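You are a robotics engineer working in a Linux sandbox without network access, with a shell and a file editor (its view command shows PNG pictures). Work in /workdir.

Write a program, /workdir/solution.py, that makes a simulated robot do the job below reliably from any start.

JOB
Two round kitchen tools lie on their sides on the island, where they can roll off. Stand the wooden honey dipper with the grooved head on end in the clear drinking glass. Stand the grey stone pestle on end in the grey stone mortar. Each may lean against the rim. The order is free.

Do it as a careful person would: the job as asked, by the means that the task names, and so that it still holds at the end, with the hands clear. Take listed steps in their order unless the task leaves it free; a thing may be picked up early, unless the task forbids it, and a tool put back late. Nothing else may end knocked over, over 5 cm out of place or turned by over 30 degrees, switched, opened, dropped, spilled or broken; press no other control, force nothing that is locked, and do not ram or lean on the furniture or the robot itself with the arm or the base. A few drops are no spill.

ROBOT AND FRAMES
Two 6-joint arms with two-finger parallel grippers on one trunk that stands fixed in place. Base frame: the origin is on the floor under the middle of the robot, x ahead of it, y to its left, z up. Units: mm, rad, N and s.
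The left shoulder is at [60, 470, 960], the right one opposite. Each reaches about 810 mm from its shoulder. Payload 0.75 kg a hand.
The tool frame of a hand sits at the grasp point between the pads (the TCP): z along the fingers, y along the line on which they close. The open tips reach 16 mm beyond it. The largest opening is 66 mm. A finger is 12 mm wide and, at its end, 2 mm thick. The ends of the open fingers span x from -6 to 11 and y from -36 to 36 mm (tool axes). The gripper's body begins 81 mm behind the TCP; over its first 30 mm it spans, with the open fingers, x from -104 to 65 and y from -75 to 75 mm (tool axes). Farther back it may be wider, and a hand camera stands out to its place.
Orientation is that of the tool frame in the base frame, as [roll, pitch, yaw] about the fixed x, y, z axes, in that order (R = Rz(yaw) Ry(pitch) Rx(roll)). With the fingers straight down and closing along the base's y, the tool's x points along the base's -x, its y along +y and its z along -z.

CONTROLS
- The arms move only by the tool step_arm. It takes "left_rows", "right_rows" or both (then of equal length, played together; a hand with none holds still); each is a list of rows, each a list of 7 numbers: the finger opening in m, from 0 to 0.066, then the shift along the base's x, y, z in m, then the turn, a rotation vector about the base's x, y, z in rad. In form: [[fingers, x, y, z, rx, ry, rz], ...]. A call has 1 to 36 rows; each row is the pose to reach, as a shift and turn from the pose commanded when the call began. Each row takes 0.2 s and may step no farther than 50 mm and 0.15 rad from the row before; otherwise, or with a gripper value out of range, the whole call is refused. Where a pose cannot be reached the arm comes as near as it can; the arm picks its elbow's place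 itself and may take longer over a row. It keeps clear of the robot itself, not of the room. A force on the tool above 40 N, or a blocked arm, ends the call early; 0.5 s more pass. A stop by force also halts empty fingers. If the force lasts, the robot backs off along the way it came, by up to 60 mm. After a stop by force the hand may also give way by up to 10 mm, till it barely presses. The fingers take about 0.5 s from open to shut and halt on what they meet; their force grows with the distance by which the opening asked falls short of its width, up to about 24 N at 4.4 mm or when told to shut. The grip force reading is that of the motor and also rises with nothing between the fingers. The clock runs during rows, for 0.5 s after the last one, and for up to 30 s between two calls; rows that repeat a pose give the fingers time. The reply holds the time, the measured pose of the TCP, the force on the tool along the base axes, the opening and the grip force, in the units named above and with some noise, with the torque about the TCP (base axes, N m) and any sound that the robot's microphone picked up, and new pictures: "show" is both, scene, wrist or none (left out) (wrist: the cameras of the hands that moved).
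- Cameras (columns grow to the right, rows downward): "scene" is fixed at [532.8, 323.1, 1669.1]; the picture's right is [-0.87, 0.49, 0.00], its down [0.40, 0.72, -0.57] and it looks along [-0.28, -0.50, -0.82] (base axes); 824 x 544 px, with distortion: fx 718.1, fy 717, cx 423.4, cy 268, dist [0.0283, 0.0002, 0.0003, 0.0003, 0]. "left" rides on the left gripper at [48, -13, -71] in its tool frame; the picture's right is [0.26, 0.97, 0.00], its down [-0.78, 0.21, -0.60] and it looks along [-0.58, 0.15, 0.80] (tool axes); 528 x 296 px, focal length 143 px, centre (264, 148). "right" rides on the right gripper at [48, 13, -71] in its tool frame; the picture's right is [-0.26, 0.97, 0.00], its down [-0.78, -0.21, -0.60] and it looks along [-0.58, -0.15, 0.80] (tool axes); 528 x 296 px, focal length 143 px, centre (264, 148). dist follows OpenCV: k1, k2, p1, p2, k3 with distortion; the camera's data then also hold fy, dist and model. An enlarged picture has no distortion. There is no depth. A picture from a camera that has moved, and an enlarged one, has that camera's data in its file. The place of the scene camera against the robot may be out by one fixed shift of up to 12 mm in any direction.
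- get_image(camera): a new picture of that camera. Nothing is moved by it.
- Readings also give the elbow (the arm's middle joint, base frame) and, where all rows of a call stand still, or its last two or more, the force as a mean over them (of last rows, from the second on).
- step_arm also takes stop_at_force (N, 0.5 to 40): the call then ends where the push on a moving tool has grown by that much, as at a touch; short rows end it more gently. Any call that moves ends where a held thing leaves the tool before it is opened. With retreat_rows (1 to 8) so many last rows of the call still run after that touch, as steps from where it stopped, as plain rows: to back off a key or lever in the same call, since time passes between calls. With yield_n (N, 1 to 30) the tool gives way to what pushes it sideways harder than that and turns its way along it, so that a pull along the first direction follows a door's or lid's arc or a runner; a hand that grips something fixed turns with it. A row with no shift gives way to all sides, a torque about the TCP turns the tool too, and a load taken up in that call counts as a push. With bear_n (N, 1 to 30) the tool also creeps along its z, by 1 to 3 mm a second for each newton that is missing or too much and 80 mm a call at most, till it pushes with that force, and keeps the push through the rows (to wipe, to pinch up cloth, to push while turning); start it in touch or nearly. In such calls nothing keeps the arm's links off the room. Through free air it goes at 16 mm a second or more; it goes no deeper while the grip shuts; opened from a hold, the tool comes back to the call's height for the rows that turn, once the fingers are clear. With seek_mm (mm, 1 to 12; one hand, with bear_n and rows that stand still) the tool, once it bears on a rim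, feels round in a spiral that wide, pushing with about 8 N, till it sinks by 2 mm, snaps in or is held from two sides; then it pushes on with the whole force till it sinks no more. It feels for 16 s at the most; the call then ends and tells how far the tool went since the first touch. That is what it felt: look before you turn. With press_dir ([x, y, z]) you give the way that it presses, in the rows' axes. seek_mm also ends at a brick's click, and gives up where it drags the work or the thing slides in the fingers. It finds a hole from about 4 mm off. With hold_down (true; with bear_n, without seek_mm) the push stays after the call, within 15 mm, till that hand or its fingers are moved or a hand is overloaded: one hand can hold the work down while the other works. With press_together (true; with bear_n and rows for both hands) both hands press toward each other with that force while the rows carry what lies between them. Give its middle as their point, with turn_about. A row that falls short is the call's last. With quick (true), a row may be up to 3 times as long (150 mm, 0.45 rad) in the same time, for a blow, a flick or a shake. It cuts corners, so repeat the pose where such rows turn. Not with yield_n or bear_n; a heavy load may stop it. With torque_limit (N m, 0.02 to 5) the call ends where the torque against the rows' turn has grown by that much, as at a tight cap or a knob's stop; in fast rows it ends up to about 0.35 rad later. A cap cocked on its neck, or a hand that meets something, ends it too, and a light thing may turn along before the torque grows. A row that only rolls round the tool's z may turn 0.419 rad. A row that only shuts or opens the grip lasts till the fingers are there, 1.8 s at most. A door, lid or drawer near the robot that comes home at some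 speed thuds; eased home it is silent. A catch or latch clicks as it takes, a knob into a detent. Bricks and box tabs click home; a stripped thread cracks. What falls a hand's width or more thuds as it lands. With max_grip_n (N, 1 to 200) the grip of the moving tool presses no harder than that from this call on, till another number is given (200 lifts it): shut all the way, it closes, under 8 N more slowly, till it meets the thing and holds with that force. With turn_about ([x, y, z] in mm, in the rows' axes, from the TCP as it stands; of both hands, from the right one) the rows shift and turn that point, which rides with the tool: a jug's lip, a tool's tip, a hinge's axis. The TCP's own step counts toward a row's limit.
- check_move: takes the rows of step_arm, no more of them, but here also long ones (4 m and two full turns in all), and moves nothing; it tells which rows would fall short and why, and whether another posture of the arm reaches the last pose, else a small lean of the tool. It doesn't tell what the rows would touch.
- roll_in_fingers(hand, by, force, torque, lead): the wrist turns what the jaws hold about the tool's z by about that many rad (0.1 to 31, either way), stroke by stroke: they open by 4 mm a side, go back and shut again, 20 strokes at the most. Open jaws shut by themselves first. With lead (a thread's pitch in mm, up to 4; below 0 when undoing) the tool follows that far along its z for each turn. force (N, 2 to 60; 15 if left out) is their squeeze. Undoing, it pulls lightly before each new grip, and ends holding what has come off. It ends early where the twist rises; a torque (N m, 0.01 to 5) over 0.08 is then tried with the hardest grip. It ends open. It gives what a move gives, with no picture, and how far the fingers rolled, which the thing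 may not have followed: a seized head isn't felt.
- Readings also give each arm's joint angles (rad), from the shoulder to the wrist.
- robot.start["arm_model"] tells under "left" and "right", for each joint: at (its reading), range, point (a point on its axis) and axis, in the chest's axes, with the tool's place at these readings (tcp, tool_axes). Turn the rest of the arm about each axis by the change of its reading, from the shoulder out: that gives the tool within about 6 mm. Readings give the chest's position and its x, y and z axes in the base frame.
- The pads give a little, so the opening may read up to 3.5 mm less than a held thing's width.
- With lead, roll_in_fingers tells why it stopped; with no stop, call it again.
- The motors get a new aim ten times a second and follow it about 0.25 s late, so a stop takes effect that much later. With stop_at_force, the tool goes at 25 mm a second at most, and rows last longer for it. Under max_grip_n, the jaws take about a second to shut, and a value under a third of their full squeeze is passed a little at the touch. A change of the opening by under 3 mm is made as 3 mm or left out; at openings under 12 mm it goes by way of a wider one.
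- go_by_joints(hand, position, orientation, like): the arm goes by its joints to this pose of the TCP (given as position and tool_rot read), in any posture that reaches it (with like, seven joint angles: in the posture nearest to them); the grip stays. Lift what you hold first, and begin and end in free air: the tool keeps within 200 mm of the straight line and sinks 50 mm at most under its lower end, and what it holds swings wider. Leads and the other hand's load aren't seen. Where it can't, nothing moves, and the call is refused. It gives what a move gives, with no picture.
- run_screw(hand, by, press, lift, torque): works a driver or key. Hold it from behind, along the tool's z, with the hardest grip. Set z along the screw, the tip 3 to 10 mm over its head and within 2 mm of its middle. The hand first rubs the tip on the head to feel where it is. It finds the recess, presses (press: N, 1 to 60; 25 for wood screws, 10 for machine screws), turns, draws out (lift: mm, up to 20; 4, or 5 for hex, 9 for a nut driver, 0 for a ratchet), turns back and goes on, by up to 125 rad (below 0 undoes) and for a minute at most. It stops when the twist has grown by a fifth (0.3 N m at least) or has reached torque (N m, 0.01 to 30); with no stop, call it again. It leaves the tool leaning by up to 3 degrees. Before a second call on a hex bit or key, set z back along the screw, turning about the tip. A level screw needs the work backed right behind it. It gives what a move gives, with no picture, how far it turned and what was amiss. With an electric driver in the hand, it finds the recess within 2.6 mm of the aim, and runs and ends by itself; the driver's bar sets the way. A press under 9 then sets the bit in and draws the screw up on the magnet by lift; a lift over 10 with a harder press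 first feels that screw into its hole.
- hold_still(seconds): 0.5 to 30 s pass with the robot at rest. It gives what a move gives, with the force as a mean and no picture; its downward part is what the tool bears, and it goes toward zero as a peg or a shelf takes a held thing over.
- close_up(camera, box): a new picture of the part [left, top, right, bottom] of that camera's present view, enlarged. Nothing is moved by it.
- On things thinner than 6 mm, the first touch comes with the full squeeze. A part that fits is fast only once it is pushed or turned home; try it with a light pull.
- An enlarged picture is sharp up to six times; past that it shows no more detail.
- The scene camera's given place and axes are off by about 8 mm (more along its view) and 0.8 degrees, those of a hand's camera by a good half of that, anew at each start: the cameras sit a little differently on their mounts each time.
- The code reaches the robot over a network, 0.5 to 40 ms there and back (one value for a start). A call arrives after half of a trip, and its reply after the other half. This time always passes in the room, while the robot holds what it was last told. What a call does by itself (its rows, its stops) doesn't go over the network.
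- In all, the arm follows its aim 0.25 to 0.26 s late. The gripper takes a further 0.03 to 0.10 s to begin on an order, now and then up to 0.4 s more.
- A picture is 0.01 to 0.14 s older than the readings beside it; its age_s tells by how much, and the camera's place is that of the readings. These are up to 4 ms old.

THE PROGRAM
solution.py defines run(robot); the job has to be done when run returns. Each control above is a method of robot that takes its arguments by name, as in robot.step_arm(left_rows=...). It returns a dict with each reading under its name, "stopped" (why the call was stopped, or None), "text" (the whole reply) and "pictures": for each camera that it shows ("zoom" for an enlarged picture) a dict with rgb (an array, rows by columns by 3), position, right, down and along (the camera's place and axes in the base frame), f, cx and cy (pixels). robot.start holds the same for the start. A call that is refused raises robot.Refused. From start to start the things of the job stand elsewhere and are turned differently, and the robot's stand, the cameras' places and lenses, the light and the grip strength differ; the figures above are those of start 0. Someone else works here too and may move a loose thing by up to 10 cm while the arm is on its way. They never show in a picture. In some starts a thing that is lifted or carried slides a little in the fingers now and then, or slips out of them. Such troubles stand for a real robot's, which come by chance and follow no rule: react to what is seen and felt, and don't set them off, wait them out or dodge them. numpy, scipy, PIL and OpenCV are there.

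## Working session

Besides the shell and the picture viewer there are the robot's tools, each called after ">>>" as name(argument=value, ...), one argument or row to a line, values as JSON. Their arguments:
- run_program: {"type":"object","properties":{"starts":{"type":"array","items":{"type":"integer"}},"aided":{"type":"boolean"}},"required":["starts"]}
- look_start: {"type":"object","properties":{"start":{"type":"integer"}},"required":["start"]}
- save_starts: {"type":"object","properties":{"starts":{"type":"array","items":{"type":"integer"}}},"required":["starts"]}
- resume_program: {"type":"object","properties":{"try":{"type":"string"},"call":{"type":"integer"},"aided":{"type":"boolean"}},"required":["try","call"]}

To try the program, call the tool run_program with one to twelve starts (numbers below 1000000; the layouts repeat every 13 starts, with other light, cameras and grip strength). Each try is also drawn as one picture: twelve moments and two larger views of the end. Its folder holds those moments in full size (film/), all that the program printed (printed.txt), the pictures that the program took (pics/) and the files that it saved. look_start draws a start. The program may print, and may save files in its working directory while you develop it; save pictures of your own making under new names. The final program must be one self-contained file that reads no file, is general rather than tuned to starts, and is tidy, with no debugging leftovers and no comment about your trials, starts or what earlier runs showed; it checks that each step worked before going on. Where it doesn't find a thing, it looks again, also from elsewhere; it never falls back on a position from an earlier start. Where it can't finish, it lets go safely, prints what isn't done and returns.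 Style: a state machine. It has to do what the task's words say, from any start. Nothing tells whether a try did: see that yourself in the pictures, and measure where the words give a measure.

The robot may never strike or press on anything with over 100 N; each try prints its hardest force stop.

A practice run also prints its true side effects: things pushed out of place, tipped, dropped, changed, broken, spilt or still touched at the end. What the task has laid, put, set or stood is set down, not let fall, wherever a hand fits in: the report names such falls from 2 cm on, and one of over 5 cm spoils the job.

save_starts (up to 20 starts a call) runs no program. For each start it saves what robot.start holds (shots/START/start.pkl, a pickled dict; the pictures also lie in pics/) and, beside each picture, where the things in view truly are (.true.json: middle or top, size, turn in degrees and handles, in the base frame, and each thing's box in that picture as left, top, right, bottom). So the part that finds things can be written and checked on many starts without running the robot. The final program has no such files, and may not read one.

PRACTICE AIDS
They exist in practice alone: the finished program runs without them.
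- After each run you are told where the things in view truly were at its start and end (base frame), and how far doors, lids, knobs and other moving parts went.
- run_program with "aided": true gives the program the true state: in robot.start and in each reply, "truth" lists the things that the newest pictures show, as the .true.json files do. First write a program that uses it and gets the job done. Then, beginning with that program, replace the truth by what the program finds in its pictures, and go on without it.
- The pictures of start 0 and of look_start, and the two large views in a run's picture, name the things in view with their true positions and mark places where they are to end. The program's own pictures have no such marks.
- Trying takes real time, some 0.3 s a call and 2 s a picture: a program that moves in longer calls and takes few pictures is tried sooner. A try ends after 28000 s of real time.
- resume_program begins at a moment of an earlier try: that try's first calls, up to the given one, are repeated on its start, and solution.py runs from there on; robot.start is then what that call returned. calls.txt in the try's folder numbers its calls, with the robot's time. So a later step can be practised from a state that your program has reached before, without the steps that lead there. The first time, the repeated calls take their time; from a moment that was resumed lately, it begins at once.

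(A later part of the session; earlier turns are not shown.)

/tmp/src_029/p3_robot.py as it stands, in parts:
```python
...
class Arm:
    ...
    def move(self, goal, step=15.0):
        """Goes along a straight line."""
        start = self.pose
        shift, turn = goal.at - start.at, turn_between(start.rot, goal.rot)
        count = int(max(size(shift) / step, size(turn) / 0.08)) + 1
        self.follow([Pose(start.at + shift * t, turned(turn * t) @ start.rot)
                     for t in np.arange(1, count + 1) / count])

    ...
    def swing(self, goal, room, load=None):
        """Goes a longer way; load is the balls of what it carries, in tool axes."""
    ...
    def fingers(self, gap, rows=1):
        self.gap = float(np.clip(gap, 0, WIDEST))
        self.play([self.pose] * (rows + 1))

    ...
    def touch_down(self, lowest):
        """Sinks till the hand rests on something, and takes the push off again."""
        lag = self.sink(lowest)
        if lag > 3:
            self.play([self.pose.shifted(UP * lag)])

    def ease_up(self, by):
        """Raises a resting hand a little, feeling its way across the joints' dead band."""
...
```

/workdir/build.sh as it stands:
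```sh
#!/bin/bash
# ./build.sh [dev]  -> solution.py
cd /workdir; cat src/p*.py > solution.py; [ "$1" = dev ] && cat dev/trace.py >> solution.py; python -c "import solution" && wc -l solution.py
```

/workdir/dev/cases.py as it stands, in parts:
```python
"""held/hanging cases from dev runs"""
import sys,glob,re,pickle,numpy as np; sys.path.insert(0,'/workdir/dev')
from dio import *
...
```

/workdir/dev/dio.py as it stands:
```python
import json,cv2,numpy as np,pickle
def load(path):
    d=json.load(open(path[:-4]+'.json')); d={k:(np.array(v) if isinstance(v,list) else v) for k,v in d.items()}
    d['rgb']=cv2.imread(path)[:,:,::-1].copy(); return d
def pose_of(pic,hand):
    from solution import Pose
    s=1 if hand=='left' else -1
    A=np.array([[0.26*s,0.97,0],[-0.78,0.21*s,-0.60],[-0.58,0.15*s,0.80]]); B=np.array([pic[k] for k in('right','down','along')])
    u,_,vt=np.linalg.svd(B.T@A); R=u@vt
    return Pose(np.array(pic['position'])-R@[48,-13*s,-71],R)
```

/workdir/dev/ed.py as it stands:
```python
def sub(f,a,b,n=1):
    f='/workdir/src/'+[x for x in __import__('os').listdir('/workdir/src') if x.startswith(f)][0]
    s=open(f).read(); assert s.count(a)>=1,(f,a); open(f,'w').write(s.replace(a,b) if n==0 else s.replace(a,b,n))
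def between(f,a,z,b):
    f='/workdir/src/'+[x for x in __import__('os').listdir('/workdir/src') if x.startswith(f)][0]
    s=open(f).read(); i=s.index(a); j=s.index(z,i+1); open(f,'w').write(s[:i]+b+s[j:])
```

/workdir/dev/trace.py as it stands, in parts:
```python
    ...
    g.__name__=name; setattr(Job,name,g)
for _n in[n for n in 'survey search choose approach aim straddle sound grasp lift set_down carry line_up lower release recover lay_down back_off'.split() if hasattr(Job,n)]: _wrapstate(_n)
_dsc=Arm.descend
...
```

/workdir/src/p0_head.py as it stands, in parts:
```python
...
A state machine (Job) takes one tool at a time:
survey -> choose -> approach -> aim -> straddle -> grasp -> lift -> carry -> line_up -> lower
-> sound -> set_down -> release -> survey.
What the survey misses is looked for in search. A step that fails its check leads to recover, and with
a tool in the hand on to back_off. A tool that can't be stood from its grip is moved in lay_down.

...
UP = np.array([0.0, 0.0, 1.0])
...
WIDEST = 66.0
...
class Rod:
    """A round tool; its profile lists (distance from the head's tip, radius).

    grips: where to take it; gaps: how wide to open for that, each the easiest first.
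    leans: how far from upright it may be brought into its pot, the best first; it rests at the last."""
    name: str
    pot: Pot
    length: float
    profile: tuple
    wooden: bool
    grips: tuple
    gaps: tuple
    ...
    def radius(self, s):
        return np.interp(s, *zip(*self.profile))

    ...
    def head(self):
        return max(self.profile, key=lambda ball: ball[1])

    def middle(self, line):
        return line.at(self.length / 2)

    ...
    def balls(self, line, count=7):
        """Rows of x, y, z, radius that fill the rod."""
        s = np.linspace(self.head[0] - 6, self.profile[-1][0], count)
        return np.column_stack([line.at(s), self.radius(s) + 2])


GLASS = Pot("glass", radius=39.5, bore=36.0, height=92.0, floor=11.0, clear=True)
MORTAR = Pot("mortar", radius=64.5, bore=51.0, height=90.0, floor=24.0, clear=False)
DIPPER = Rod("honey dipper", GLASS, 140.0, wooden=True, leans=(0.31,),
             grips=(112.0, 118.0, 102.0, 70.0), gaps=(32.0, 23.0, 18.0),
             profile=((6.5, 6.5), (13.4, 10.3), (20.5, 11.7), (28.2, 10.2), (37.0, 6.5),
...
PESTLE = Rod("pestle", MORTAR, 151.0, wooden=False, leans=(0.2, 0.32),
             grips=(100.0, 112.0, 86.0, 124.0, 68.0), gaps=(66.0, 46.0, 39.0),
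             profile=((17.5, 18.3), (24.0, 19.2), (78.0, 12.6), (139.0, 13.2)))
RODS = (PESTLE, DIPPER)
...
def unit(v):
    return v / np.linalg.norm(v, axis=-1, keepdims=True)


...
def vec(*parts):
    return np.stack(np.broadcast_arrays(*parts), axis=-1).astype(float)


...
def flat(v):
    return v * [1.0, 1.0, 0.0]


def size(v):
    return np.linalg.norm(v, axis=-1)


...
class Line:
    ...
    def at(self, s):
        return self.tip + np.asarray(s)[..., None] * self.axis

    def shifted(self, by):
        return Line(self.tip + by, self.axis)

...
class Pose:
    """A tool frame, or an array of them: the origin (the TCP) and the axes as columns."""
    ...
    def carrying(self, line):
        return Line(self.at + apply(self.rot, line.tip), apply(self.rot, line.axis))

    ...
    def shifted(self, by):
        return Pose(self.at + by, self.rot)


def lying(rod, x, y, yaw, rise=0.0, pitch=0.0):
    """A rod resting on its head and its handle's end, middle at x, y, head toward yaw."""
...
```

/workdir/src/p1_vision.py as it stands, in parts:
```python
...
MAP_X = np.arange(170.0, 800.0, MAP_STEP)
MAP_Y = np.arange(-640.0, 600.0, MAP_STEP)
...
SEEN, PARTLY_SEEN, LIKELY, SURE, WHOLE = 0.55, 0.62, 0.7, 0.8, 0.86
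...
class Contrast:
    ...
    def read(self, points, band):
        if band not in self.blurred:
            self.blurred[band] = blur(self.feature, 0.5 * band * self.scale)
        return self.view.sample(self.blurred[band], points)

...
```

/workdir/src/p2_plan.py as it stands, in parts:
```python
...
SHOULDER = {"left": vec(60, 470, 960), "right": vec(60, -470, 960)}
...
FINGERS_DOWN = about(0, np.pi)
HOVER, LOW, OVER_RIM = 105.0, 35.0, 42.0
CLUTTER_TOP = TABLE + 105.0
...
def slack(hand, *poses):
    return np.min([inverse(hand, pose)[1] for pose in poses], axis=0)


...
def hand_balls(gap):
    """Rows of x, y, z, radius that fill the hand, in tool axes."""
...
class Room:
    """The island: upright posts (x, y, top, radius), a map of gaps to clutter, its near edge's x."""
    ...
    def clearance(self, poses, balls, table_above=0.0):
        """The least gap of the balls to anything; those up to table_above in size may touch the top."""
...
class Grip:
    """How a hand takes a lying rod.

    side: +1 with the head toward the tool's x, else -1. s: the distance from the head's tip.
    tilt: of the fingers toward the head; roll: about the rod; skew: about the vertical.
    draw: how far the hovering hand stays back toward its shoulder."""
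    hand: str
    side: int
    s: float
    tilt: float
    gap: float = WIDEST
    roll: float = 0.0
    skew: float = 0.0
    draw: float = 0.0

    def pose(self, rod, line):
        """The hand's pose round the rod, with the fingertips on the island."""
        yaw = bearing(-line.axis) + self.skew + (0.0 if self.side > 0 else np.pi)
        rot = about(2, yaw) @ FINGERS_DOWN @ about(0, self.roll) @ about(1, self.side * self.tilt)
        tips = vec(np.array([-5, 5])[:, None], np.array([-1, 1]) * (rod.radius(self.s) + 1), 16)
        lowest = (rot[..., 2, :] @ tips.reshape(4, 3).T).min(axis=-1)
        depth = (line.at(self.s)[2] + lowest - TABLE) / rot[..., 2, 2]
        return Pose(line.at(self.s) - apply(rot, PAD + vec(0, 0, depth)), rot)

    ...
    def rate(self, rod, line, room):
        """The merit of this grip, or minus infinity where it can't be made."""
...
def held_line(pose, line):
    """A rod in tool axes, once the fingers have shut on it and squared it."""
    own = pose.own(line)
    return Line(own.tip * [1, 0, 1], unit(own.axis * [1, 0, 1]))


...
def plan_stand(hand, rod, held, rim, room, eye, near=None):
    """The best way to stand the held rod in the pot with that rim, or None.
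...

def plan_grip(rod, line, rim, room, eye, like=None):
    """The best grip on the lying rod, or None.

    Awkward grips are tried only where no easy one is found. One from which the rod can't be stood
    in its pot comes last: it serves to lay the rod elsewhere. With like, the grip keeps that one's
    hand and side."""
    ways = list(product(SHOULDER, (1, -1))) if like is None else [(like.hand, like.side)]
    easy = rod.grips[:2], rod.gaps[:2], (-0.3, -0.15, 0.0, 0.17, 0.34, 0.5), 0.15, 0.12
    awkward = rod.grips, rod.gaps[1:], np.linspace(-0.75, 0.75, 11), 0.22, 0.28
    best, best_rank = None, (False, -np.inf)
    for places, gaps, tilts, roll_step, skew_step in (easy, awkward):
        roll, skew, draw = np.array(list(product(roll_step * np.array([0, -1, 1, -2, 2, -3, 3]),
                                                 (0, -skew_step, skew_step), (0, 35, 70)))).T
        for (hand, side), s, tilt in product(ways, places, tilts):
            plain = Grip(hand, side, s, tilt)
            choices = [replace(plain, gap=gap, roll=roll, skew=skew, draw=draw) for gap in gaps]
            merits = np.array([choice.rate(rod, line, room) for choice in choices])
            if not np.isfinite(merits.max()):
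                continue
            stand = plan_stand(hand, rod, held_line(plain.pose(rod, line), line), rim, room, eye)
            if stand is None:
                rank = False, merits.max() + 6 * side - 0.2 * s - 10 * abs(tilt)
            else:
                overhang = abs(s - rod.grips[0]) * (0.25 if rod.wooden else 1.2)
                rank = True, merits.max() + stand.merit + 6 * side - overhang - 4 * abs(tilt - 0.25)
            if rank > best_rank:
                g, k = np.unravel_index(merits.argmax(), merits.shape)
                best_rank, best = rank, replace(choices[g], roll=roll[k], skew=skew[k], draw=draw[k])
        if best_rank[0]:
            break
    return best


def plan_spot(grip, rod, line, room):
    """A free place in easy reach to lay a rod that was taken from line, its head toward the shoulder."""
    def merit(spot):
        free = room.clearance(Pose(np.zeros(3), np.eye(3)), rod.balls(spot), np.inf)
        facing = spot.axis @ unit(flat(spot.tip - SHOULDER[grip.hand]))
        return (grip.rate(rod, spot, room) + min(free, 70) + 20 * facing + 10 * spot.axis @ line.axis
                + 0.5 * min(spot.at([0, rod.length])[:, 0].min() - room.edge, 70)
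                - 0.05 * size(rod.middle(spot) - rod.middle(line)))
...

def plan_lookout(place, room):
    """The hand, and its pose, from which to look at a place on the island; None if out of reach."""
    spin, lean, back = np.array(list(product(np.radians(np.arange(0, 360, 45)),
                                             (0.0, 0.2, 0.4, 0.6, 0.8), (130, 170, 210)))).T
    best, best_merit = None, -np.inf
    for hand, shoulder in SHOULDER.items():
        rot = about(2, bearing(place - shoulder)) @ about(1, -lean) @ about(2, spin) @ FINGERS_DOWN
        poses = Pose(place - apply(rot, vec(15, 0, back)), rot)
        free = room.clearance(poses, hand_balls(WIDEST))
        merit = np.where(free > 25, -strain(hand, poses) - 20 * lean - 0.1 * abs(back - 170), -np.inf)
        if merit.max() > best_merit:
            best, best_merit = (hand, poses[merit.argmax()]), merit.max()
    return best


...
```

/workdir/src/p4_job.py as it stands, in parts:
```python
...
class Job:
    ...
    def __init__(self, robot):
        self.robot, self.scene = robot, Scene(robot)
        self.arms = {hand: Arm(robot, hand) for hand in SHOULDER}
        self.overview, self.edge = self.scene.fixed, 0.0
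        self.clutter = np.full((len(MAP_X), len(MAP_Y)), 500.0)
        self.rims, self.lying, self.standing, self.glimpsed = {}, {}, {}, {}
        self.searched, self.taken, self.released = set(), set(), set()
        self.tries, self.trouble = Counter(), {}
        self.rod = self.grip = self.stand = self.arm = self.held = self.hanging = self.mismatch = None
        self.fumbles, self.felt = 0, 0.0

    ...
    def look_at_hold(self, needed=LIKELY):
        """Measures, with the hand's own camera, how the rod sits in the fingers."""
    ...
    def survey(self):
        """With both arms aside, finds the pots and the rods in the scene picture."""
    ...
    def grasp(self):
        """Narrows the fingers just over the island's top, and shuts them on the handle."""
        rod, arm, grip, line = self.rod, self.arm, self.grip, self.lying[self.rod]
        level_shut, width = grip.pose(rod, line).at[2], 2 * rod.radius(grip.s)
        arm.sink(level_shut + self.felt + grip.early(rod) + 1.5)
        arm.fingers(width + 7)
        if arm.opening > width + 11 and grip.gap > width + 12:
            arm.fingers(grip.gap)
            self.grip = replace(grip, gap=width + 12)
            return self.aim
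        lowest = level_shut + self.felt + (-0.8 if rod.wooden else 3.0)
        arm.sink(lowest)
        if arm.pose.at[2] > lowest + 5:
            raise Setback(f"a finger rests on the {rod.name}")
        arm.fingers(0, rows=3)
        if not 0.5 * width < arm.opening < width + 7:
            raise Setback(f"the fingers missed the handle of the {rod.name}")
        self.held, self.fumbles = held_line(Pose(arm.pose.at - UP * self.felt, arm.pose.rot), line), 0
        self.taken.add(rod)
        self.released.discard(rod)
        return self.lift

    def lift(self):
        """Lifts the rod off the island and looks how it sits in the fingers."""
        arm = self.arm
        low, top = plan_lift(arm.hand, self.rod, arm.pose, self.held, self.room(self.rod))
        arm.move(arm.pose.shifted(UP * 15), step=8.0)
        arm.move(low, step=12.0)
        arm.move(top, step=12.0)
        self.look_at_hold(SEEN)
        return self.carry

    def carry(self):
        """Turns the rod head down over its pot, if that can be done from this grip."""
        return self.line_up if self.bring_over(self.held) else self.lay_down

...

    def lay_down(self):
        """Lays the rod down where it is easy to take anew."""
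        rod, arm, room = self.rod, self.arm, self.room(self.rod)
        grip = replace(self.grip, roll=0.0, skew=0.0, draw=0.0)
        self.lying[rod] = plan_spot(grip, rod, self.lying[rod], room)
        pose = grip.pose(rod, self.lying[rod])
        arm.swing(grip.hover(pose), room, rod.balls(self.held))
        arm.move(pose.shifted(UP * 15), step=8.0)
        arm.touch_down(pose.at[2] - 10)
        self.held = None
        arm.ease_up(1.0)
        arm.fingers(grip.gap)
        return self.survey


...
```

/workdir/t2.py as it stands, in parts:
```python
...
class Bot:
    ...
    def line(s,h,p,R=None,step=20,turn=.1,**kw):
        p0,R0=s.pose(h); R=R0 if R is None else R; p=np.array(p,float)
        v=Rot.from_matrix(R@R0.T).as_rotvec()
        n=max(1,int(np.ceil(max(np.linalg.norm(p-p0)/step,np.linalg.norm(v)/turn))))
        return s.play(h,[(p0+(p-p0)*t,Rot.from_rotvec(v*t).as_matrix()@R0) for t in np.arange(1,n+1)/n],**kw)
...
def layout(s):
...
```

View /workdir/m.png

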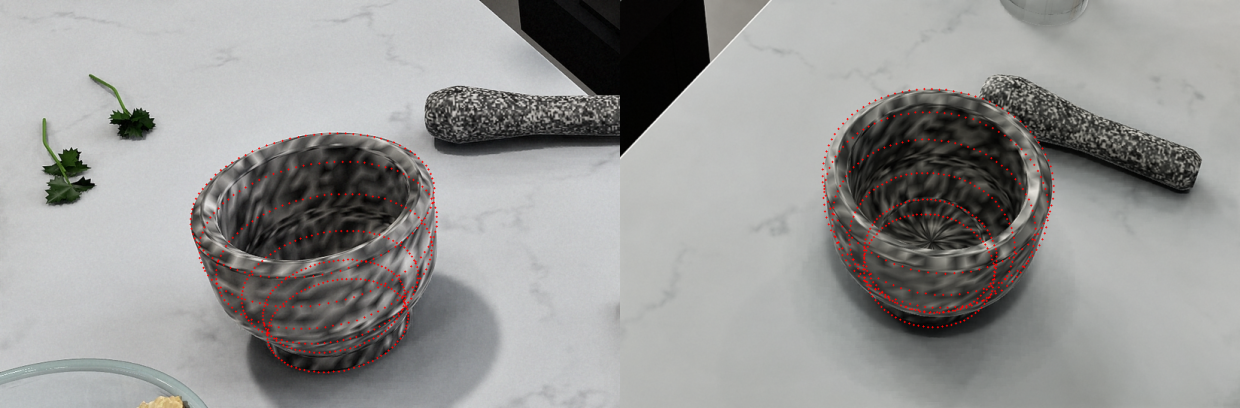

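```bash
cd /workdir && cat > /tmp/e5.py <<'EOF'
import sys; sys.path.insert(0,'/workdir/dev')
from ed import *
sub('p0','grips=(112.0, 118.0, 102.0, 70.0)','grips=(112.0, 118.0, 102.0, 70.0, 130.0, 20.0)')
sub('p0','grips=(100.0, 112.0, 86.0, 124.0, 68.0)','grips=(100.0, 112.0, 86.0, 124.0, 68.0, 135.0, 24.0)')
sub('p0','grips: where to take it; gaps: how wide to open for that, each the easiest first.','grips: where to take it; gaps: how wide to open for its handle; each the easiest first.')
sub('p0','''survey -> choose -> approach -> aim -> straddle -> grasp -> lift -> carry -> line_up -> lower
-> sound -> set_down -> release -> survey.''','''survey -> choose -> approach -> aim -> straddle -> grasp -> draw_out -> lift -> carry -> line_up
-> lower -> sound -> set_down -> release -> survey.''')
sub('p0',"A tool that can't be stood from its grip is moved in lay_down.","A tool that can't be stood from its grip is put back in lay_down.")
sub('p2','HOVER, LOW, OVER_RIM = 105.0, 35.0, 42.0','HOVER, LOW, SKIM, OVER_RIM = 105.0, 35.0, 22.0, 42.0')
sub('p2','''    draw: how far the hovering hand stays back toward its shoulder."""''','''    draw: how far the hovering hand stays back toward its shoulder.
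    stands: whether the rod can be stood in its pot from this grip."""''')
sub('p2','''    draw: float = 0.0
''','''    draw: float = 0.0
    stands: bool = True
''')
between('p2','def plan_grip','def plan_lookout','''def plan_grip(rod, line, rim, room, eye, like=None):
    """The best grip on the lying rod, or None.

    Awkward grips are tried only where no easy one is found. One from which the rod can't be stood
    in its pot comes last: it serves to lay the rod elsewhere. With like, the grip keeps that one's
    hand and side."""
    ways = list(product(SHOULDER, (1, -1))) if like is None else [(like.hand, like.side)]
    easy = rod.grips[:2], rod.gaps[:2], (-0.3, -0.15, 0.0, 0.17, 0.34, 0.5), 0.15, 0.12
    awkward = rod.grips, rod.gaps[1:], np.linspace(-0.75, 0.75, 11), 0.22, 0.28
    best, best_rank = None, (False, -np.inf)
    for places, gaps, tilts, roll_step, skew_step in (easy, awkward):
        roll, skew, draw = np.array(list(product(roll_step * np.array([0, -1, 1, -2, 2, -3, 3]),
                                                 (0, -skew_step, skew_step), (0, 35, 70)))).T
        for (hand, side), s, tilt in product(ways, places, tilts):
            plain, thicker = Grip(hand, side, s, tilt), 2 * max(rod.radius(s) - rod.radius(120), 0)
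            choices = [replace(plain, gap=min(gap + thicker, WIDEST), roll=roll, skew=skew, draw=draw)
                       for gap in gaps]
            merits = np.array([choice.rate(rod, line, room) for choice in choices])
            if not np.isfinite(merits.max()):
                continue
            stand = plan_stand(hand, rod, held_line(plain.pose(rod, line), line), rim, room, eye)
            if stand is None or (s not in rod.grips[:2] and merits.max() < TIGHT):
                rank = False, merits.max() + 6 * side - 0.1 * abs(s - 70) - 10 * abs(tilt)
            else:
                overhang = abs(s - rod.grips[0]) * (0.25 if rod.wooden else 1.2)
                rank = True, merits.max() + stand.merit + 6 * side - overhang - 4 * abs(tilt - 0.25)
            if rank > best_rank:
                g, k = np.unravel_index(merits.argmax(), merits.shape)
                best = replace(choices[g], roll=roll[k], skew=skew[k], draw=draw[k], stands=rank[0])
                best_rank = rank
        if best_rank[0]:
            break
    return best


def plan_lift(hand, rod, pose, held, room):
    """Where to skim a gripped rod to, clear of the island's edge and of all else, and where to lift it to."""
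    steps = range(-160, 161, 20)
    dx, dy, draw = np.array(list(product(steps, steps, (0, 35, 70)))).T
    aside, rots = vec(dx, dy, 0), np.broadcast_to(pose.rot, (len(draw), 3, 3))
    low = Pose(pose.at + aside + UP * SKIM, rots)
    top = low.shifted(UP * (HOVER - SKIM) + unit(flat(SHOULDER[hand] - low.at)) * draw[:, None])
    way = [low.shifted(-aside * share) for share in (0.8, 0.6, 0.4, 0.2, 0.0)]
    way += [Pose((low.at + top.at) / 2, rots), top]
    beneath = [Pose(flat(p.at) + UP * pose.at[2], rots) for p in way]
    rod_free = np.array([room.clearance(p, rod.balls(held), np.inf) for p in beneath])
    hand_free = np.array([room.clearance(p, hand_balls(30), np.inf) for p in way])
    inside = np.min([rod.middle(p.carrying(held))[:, 0] for p in (low, top)], axis=0) - room.edge
    k = np.argmax(0.4 * np.minimum(rod_free[-3:].min(axis=0), 70) + 0.4 * np.minimum(inside, 140)
                  - (20 - np.minimum(rod_free, hand_free)).clip(0).sum(axis=0) - 0.1 * (inside - 140).clip(0)
                  + 100 * np.minimum(slack(hand, low, top), 0.45) - 0.08 * (size(aside) + draw))
    return low[k], top[k]


''')
sub('p2',"if stand is None or (s not in rod.grips[:2] and merits.max() < TIGHT):","if stand is None:")
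between('p4','    def lift','    def carry','''    def draw_out(self):
        """Skims the rod over the island to where it has room, and wouldn't roll off if it fell."""
        arm = self.arm
        self.spot, self.lifted = plan_lift(arm.hand, self.rod, arm.pose, self.held, self.room(self.rod))
        arm.move(arm.pose.shifted(UP * 12), step=8.0)
        arm.move(self.spot, step=12.0)
        return self.lift if self.grip.stands else self.lay_down

    def lift(self):
        """Lifts the rod and looks how it sits in the fingers."""
        self.arm.move(self.lifted, step=12.0)
        self.look_at_hold(SEEN)
        return self.carry

''')
sub('p4','''        self.released.discard(rod)
        return self.lift''','''        self.released.discard(rod)
        return self.draw_out''')
between('p4','    def lay_down','\n\ndef run','''    def lay_down(self):
        """Lays the rod on the spot that it was drawn out to."""
        rod, arm = self.rod, self.arm
        if size(arm.pose.at - self.spot.at) > 30:
            arm.swing(self.lifted, self.room(rod), rod.balls(self.held))
            arm.move(self.spot, step=8.0)
        arm.touch_down(self.spot.at[2] - SKIM - 10)
        self.lying[rod], self.held = arm.pose.carrying(self.held), None
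        arm.ease_up(1.0)
        arm.fingers(self.grip.gap)
        return self.survey
''')
sub('p4','''        self.rod = self.grip = self.stand = self.arm = self.held = self.hanging = self.mismatch = None
''','''        self.rod = self.grip = self.arm = self.spot = self.lifted = self.stand = None
        self.held = self.hanging = self.mismatch = None
''')
EOF
python /tmp/e5.py; ./build.sh; sed -i "s/sound grasp lift set_down/sound grasp draw_out lift set_down/" dev/trace.py
cat > t39.py <<'EOF'
import sys,time,glob; sys.path.insert(0,'dev')
from dio import *; from layouts import layout
exec(''.join(open(f).read() for f in sorted(glob.glob('src/p[012]*.py'))))
def setup(s,rod):
    o=layout(s); eye=np.array(pickle.load(open(f'shots/{s}/start.pkl','rb'))['pictures']['scene']['position']); e=320 if s in(0,9,11) else 270
    pots={GLASS:vec(*o['tumbler'][0][:2],992),MORTAR:vec(*o['mortar'][0][:2],990)}
    L={r:lying(r,*o[r.name][0][:2],np.radians(o[r.name][1])) for r in RODS}
    posts=[(*c,p.radius) for p,c in pots.items()]+[(x,y,z+r,r) for k in RODS if k is not rod for x,y,z,r in k.balls(L[k])]
    return L[rod],pots[rod.pot],Room(np.array(posts),np.hypot(MAP_X[:,None]-436-e,MAP_Y+46)-95,e),eye
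def show(s,rod,line=None):
    l,rim,room,eye=setup(s,rod); line=line or l
    for _ in range(3):
        t=time.process_time(); g=plan_grip(rod,line,rim,room,eye)
        print(s,rod.name[:3],'in %.0f'%(rod.middle(line)[0]-room.edge),rod.middle(line)[:2].round(),g and [g.hand[0],g.side,*[round(float(x),2) for x in(g.s,g.tilt,g.gap,g.roll,g.skew,g.draw)],g.stands],end=' ')
        if g is None: print(); return
        p=g.pose(rod,line); t1=time.process_time(); low,top=plan_lift(g.hand,rod,p,held_line(p,line),room)
        I=Pose(np.zeros(3),np.eye(3)); f0=room.clearance(I,rod.balls(line),99); line=line.shifted(flat(low.at-p.at))
        print('skim',(low.at-p.at)[:2],'draw',size(flat(top.at-low.at)).round(),'free %.0f>%.0f'%(f0,room.clearance(I,rod.balls(line),99)),'%.1fs %.1fs'%(t1-t,time.process_time()-t1),flush=True)
        if g.stands: return
if __name__=='__main__':
    for s in range(13):
        for rod in RODS: show(s,rod)
    for x,y,a in((531,-253,-166),(594,-186,-173),(535,-262,-170),(567,-182,-162),(491,-254,-167)): show(11,PESTLE,lying(PESTLE,x,y,np.radians(a)))
EOF
python t39.py; cat /tmp/t38.out
```

```text
1511 solution.py
0 pes in 71 [ 391. -225.] ['r', 1, 100.0, 0.5, 66.0, 0.0, 0.0, 0.0, True] skim [ 40. 100.] draw 0.0 free 34>56 0.3s 0.1s
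0 hon in 26 [346.  33.] ['r', 1, 118.0, 0.5, 32.0, 0.0, 0.0, 0.0, True] skim [60.  0.] draw 0.0 free 134>78 0.4s 0.1s
1 pes in 46 [ 316. -134.] ['r', 1, 100.0, 0.5, 66.0, 0.0, 0.0, 0.0, True] skim [100. -80.] draw 0.0 free 80>77 0.4s 0.1s
1 hon in 42 [312.  85.] ['l', 1, 118.0, 0.5, 23.0, 0.0, 0.0, 0.0, True] skim [60. 20.] draw 0.0 free 80>64 0.4s 0.1s
2 pes in 87 [ 357. -243.] ['r', 1, 100.0, 0.5, 66.0, 0.0, 0.0, 0.0, True] skim [ 60. -20.] draw 0.0 free 118>77 0.4s 0.1s
2 hon in 81 [351.  64.] ['l', 1, 118.0, 0.5, 32.0, 0.0, 0.0, 0.0, True] skim [0. 0.] draw 0.0 free 55>55 0.4s 0.1s
3 pes in 62 [ 332. -272.] ['r', 1, 100.0, 0.5, 66.0, 0.0, 0.0, 0.0, True] skim [ 80. -20.] draw 0.0 free 107>76 0.4s 0.1s
3 hon in 120 [390. -23.] ['r', 1, 118.0, 0.5, 32.0, 0.0, 0.0, 0.0, True] skim [20. 20.] draw 0.0 free 85>57 0.4s 0.1s
4 pes in 64 [ 334. -329.] ['r', 1, 100.0, 0.5, 66.0, 0.0, 0.0, 0.0, True] skim [0. 0.] draw 0.0 free 94>94 0.3s 0.1s
4 hon in 82 [352. -10.] ['l', 1, 118.0, 0.34, 32.0, 0.15, 0.12, 35.0, True] skim [  0. -20.] draw 0.0 free 115>101 0.4s 0.1s
5 pes in 109 [ 379. -175.] ['r', 1, 100.0, 0.5, 66.0, 0.0, 0.0, 0.0, True] skim [  20. -160.] draw 0.0 free 41>62 0.4s 0.1s
5 hon in 115 [385. -18.] ['l', 1, 118.0, 0.5, 32.0, 0.0, 0.12, 0.0, True] skim [20.  0.] draw 0.0 free 41>49 0.4s 0.1s
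6 pes in 50 [ 320. -180.] ['r', 1, 100.0, 0.5, 66.0, 0.0, 0.0, 0.0, True] skim [ 80. 120.] draw 0.0 free 90>81 0.3s 0.1s
6 hon in 52 [322.  40.] ['l', 1, 118.0, 0.34, 32.0, 0.3, 0.0, 0.0, True] skim [ 60. 160.] draw 0.0 free 70>50 0.3s 0.1s
7 pes in 94 [ 364. -210.] ['r', 1, 100.0, 0.5, 66.0, 0.0, 0.0, 0.0, True] skim [40.  0.] draw 0.0 free 107>86 0.3s 0.1s
7 hon in 64 [334. 138.] ['l', 1, 118.0, 0.34, 32.0, 0.0, 0.0, 0.0, True] skim [ 80. 140.] draw 0.0 free 96>81 0.4s 0.1s
8 pes in 77 [ 347. -105.] ['r', 1, 100.0, 0.5, 66.0, 0.0, 0.0, 0.0, True] skim [60.  0.] draw 0.0 free 46>69 0.4s 0.1s
8 hon in 87 [357.  44.] ['r', 1, 118.0, 0.34, 32.0, 0.0, 0.0, 35.0, True] skim [-20. -20.] draw 0.0 free 46>34 0.4s 0.1s
9 pes in 89 [ 409. -324.] ['r', 1, 100.0, 0.5, 66.0, 0.0, 0.0, 0.0, True] skim [60.  0.] draw 0.0 free 190>183 0.3s 0.1s
9 hon in 86 [406. -46.] ['l', 1, 118.0, 0.17, 32.0, 0.3, 0.0, 35.0, True] skim [20. 60.] draw 0.0 free 68>85 0.3s 0.1s
10 pes in 74 [ 344. -273.] ['r', 1, 100.0, 0.5, 66.0, 0.0, 0.0, 0.0, True] skim [  60. -120.] draw 0.0 free 81>78 0.3s 0.1s
10 hon in 76 [346.  98.] ['l', 1, 118.0, 0.17, 32.0, 0.0, 0.0, 35.0, True] skim [ 60. 120.] draw 0.0 free 102>209 0.3s 0.1s
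11 pes in 184 [ 504. -203.] ['r', -1, 100.0, 0.0, 46.0, 0.0, 0.0, 35.0, True] skim [-20.  20.] draw 35.0 free 45>66 0.3s 0.1s
11 hon in 48 [368. -36.] ['r', 1, 118.0, 0.34, 23.0, 0.3, 0.0, 35.0, True] skim [ 60. -60.] draw 0.0 free 61>34 0.4s 0.1s
12 pes in 57 [ 327. -296.] ['r', 1, 100.0, 0.5, 66.0, 0.0, 0.0, 0.0, True] skim [  80. -140.] draw 0.0 free 87>77 0.3s 0.1s
12 hon in 130 [400.  25.] ['l', 1, 118.0, 0.34, 32.0, 0.0, 0.0, 0.0, True] skim [20.  0.] draw 0.0 free 147>132 0.4s 0.1s
11 pes in 211 [ 531. -253.] ['r', 1, 135.0, -0.15, 46.3, 0.66, 0.28, 35.0, True] skim [-120.   40.] draw 0.0 free -8>66 2.0s 0.1s
11 pes in 274 [ 594. -186.] ['r', 1, 24.0, -0.15, 58.37, 0.0, 0.0, 35.0, False] skim [-120.    0.] draw 0.0 free 46>65 2.1s 0.1s
11 pes in 154 [ 474. -186.] ['r', -1, 100.0, 0.0, 66.0, 0.0, 0.0, 35.0, True] skim [-20.   0.] draw 0.0 free 65>65 0.3s 0.1s
11 pes in 215 [ 535. -262.] None 
11 pes in 247 [ 567. -182.] ['r', 1, 24.0, -0.45, 51.37, 0.22, 0.0, 0.0, False] skim [-60.   0.] draw 0.0 free 43>62 2.2s 0.1s
11 pes in 187 [ 507. -182.] ['r', -1, 100.0, -0.15, 66.0, 0.0, 0.0, 35.0, True] skim [-40.   0.] draw 0.0 free 62>50 0.3s 0.1s
11 pes in 171 [ 491. -254.] ['r', 1, 24.0, -0.45, 58.37, 0.0, 0.0, 0.0, False] skim [-20.  60.] draw 0.0 free 0>63 2.2s 0.1s
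11 pes in 151 [ 471. -194.] ['r', -1, 100.0, 0.0, 66.0, 0.0, 0.0, 35.0, True] skim [-20.   0.] draw 0.0 free 63>66 0.3s 0.1s
242
```

```bash
cd /workdir && cat > /tmp/e6.py <<'EOF'
import sys; sys.path.insert(0,'/workdir/dev')
from ed import *
sub('p0','grips=(112.0, 118.0, 102.0, 70.0, 130.0, 20.0)','grips=(112.0, 118.0, 102.0)')
sub('p0','grips=(100.0, 112.0, 86.0, 124.0, 68.0, 135.0, 24.0)','grips=(100.0, 112.0, 86.0, 124.0)')
sub('p2','''    awkward = rod.grips, rod.gaps[1:],''','''    anywhere = rod.grips + (rod.head[0], rod.length / 2, rod.length - 14)
    awkward = anywhere, rod.gaps[1:],''')
sub('p2','''            stand = plan_stand(hand, rod, held_line(plain.pose(rod, line), line), rim, room, eye)
            if stand is None:
                rank = False, merits.max() + 6 * side - 0.1 * abs(s - 70) - 10 * abs(tilt)
''','''            held = held_line(plain.pose(rod, line), line)
            stand = plan_stand(hand, rod, held, rim, room, eye) if s in rod.grips else None
            if stand is None:
                rank = False, merits.max() + 6 * side - 0.3 * abs(s - rod.length / 2) - 10 * abs(tilt)
''')
sub('p2','''    k = np.argmax(0.4 * np.minimum(rod_free[-3:].min(axis=0), 70) + 0.4 * np.minimum(inside, 140)
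                  - (20 - np.minimum(rod_free, hand_free)).clip(0).sum(axis=0) - 0.1 * (inside - 140).clip(0)
                  + 100 * np.minimum(slack(hand, low, top), 0.45) - 0.08 * (size(aside) + draw))''','''    k = np.argmax(0.4 * np.minimum(rod_free[-3:].min(axis=0), 70) + 0.6 * np.minimum(inside, 140)
                  - (20 - np.minimum(rod_free, hand_free)).clip(0).sum(axis=0) - 0.2 * (inside - 140).clip(0)
                  + 400 * np.minimum(slack(hand, low, top), 0.15) - 0.1 * (size(aside) + draw))''')
EOF
python /tmp/e6.py; ./build.sh; python t39.py; cat /tmp/t38.out
```

```text
1513 solution.py
0 pes in 71 [ 391. -225.] ['r', 1, 100.0, 0.5, 66.0, 0.0, 0.0, 0.0, True] skim [ 40. 100.] draw 0.0 free 34>56 0.3s 0.1s
0 hon in 26 [346.  33.] ['r', 1, 118.0, 0.5, 32.0, 0.0, 0.0, 0.0, True] skim [80. 20.] draw 0.0 free 134>56 0.3s 0.1s
1 pes in 46 [ 316. -134.] ['r', 1, 100.0, 0.5, 66.0, 0.0, 0.0, 0.0, True] skim [100. -80.] draw 0.0 free 80>77 0.3s 0.1s
1 hon in 42 [312.  85.] ['l', 1, 118.0, 0.5, 23.0, 0.0, 0.0, 0.0, True] skim [80. 20.] draw 0.0 free 80>45 0.3s 0.1s
2 pes in 87 [ 357. -243.] ['r', 1, 100.0, 0.5, 66.0, 0.0, 0.0, 0.0, True] skim [ 60. -20.] draw 0.0 free 118>77 0.3s 0.1s
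2 hon in 81 [351.  64.] ['l', 1, 118.0, 0.5, 32.0, 0.0, 0.0, 0.0, True] skim [20.  0.] draw 0.0 free 55>35 0.3s 0.1s
3 pes in 62 [ 332. -272.] ['r', 1, 100.0, 0.5, 66.0, 0.0, 0.0, 0.0, True] skim [ 80. -20.] draw 0.0 free 107>76 0.3s 0.1s
3 hon in 120 [390. -23.] ['r', 1, 118.0, 0.5, 32.0, 0.0, 0.0, 0.0, True] skim [20. 20.] draw 0.0 free 85>57 0.3s 0.1s
4 pes in 64 [ 334. -329.] ['r', 1, 100.0, 0.5, 66.0, 0.0, 0.0, 0.0, True] skim [0. 0.] draw 0.0 free 94>94 0.3s 0.1s
4 hon in 82 [352. -10.] ['l', 1, 118.0, 0.34, 32.0, 0.15, 0.12, 35.0, True] skim [40.  0.] draw 0.0 free 115>90 0.3s 0.1s
5 pes in 109 [ 379. -175.] ['r', 1, 100.0, 0.5, 66.0, 0.0, 0.0, 0.0, True] skim [20.  0.] draw 0.0 free 41>30 0.3s 0.1s
5 hon in 115 [385. -18.] ['l', 1, 118.0, 0.5, 32.0, 0.0, 0.12, 0.0, True] skim [20.  0.] draw 0.0 free 41>49 0.3s 0.1s
6 pes in 50 [ 320. -180.] ['r', 1, 100.0, 0.5, 66.0, 0.0, 0.0, 0.0, True] skim [ 80. 120.] draw 0.0 free 90>81 0.3s 0.1s
6 hon in 52 [322.  40.] ['l', 1, 118.0, 0.34, 32.0, 0.3, 0.0, 0.0, True] skim [ 80. 160.] draw 0.0 free 70>31 0.3s 0.1s
7 pes in 94 [ 364. -210.] ['r', 1, 100.0, 0.5, 66.0, 0.0, 0.0, 0.0, True] skim [40.  0.] draw 0.0 free 107>86 0.3s 0.1s
7 hon in 64 [334. 138.] ['l', 1, 118.0, 0.34, 32.0, 0.0, 0.0, 0.0, True] skim [ 80. 140.] draw 0.0 free 96>81 0.3s 0.1s
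8 pes in 77 [ 347. -105.] ['r', 1, 100.0, 0.5, 66.0, 0.0, 0.0, 0.0, True] skim [60.  0.] draw 0.0 free 46>69 0.4s 0.1s
8 hon in 87 [357.  44.] ['r', 1, 118.0, 0.34, 32.0, 0.0, 0.0, 35.0, True] skim [0. 0.] draw 0.0 free 46>46 0.3s 0.1s
9 pes in 89 [ 409. -324.] ['r', 1, 100.0, 0.5, 66.0, 0.0, 0.0, 0.0, True] skim [60.  0.] draw 0.0 free 190>183 0.3s 0.1s
9 hon in 86 [406. -46.] ['l', 1, 118.0, 0.17, 32.0, 0.3, 0.0, 35.0, True] skim [40. 60.] draw 0.0 free 68>68 0.3s 0.1s
10 pes in 74 [ 344. -273.] ['r', 1, 100.0, 0.5, 66.0, 0.0, 0.0, 0.0, True] skim [  60. -120.] draw 0.0 free 81>78 0.3s 0.1s
10 hon in 76 [346.  98.] ['l', 1, 118.0, 0.17, 32.0, 0.0, 0.0, 35.0, True] skim [60. 60.] draw 0.0 free 102>149 0.3s 0.1s
11 pes in 184 [ 504. -203.] ['r', -1, 100.0, 0.0, 46.0, 0.0, 0.0, 35.0, True] skim [-40.  20.] draw 0.0 free 45>63 0.3s 0.1s
11 hon in 48 [368. -36.] ['r', 1, 118.0, 0.34, 23.0, 0.3, 0.0, 35.0, True] skim [ 80. -60.] draw 0.0 free 61>27 0.3s 0.1s
12 pes in 57 [ 327. -296.] ['r', 1, 100.0, 0.5, 66.0, 0.0, 0.0, 0.0, True] skim [  80. -140.] draw 0.0 free 87>77 0.3s 0.1s
12 hon in 130 [400.  25.] ['l', 1, 118.0, 0.34, 32.0, 0.0, 0.0, 0.0, True] skim [20.  0.] draw 0.0 free 147>132 0.3s 0.1s
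11 pes in 211 [ 531. -253.] ['r', 1, 124.0, 0.0, 46.08, 0.66, 0.28, 35.0, True] skim [-100.   20.] draw 0.0 free -8>39 1.7s 0.1s
11 pes in 274 [ 594. -186.] ['r', 1, 75.5, -0.6, 46.0, 0.22, 0.0, 0.0, False] skim [-140.  -20.] draw 0.0 free 46>49 1.8s 0.1s
11 pes in 134 [ 454. -206.] ['r', -1, 100.0, 0.17, 66.0, -0.15, 0.0, 35.0, True] skim [-20.   0.] draw 0.0 free 49>55 0.3s 0.1s
11 pes in 215 [ 535. -262.] None 
11 pes in 247 [ 567. -182.] ['r', 1, 24.0, -0.45, 51.37, 0.22, 0.0, 0.0, False] skim [-100.  -20.] draw 0.0 free 43>60 1.8s 0.1s
11 pes in 147 [ 467. -202.] ['r', -1, 100.0, -0.15, 66.0, -0.15, 0.0, 0.0, True] skim [0. 0.] draw 0.0 free 60>60 0.3s 0.1s
11 pes in 171 [ 491. -254.] ['r', 1, 24.0, -0.45, 58.37, 0.0, 0.0, 0.0, False] skim [-20.  60.] draw 0.0 free 0>63 1.8s 0.1s
11 pes in 151 [ 471. -194.] ['r', -1, 100.0, 0.0, 66.0, 0.0, 0.0, 35.0, True] skim [0. 0.] draw 0.0 free 63>63 0.3s 0.1s
242
```

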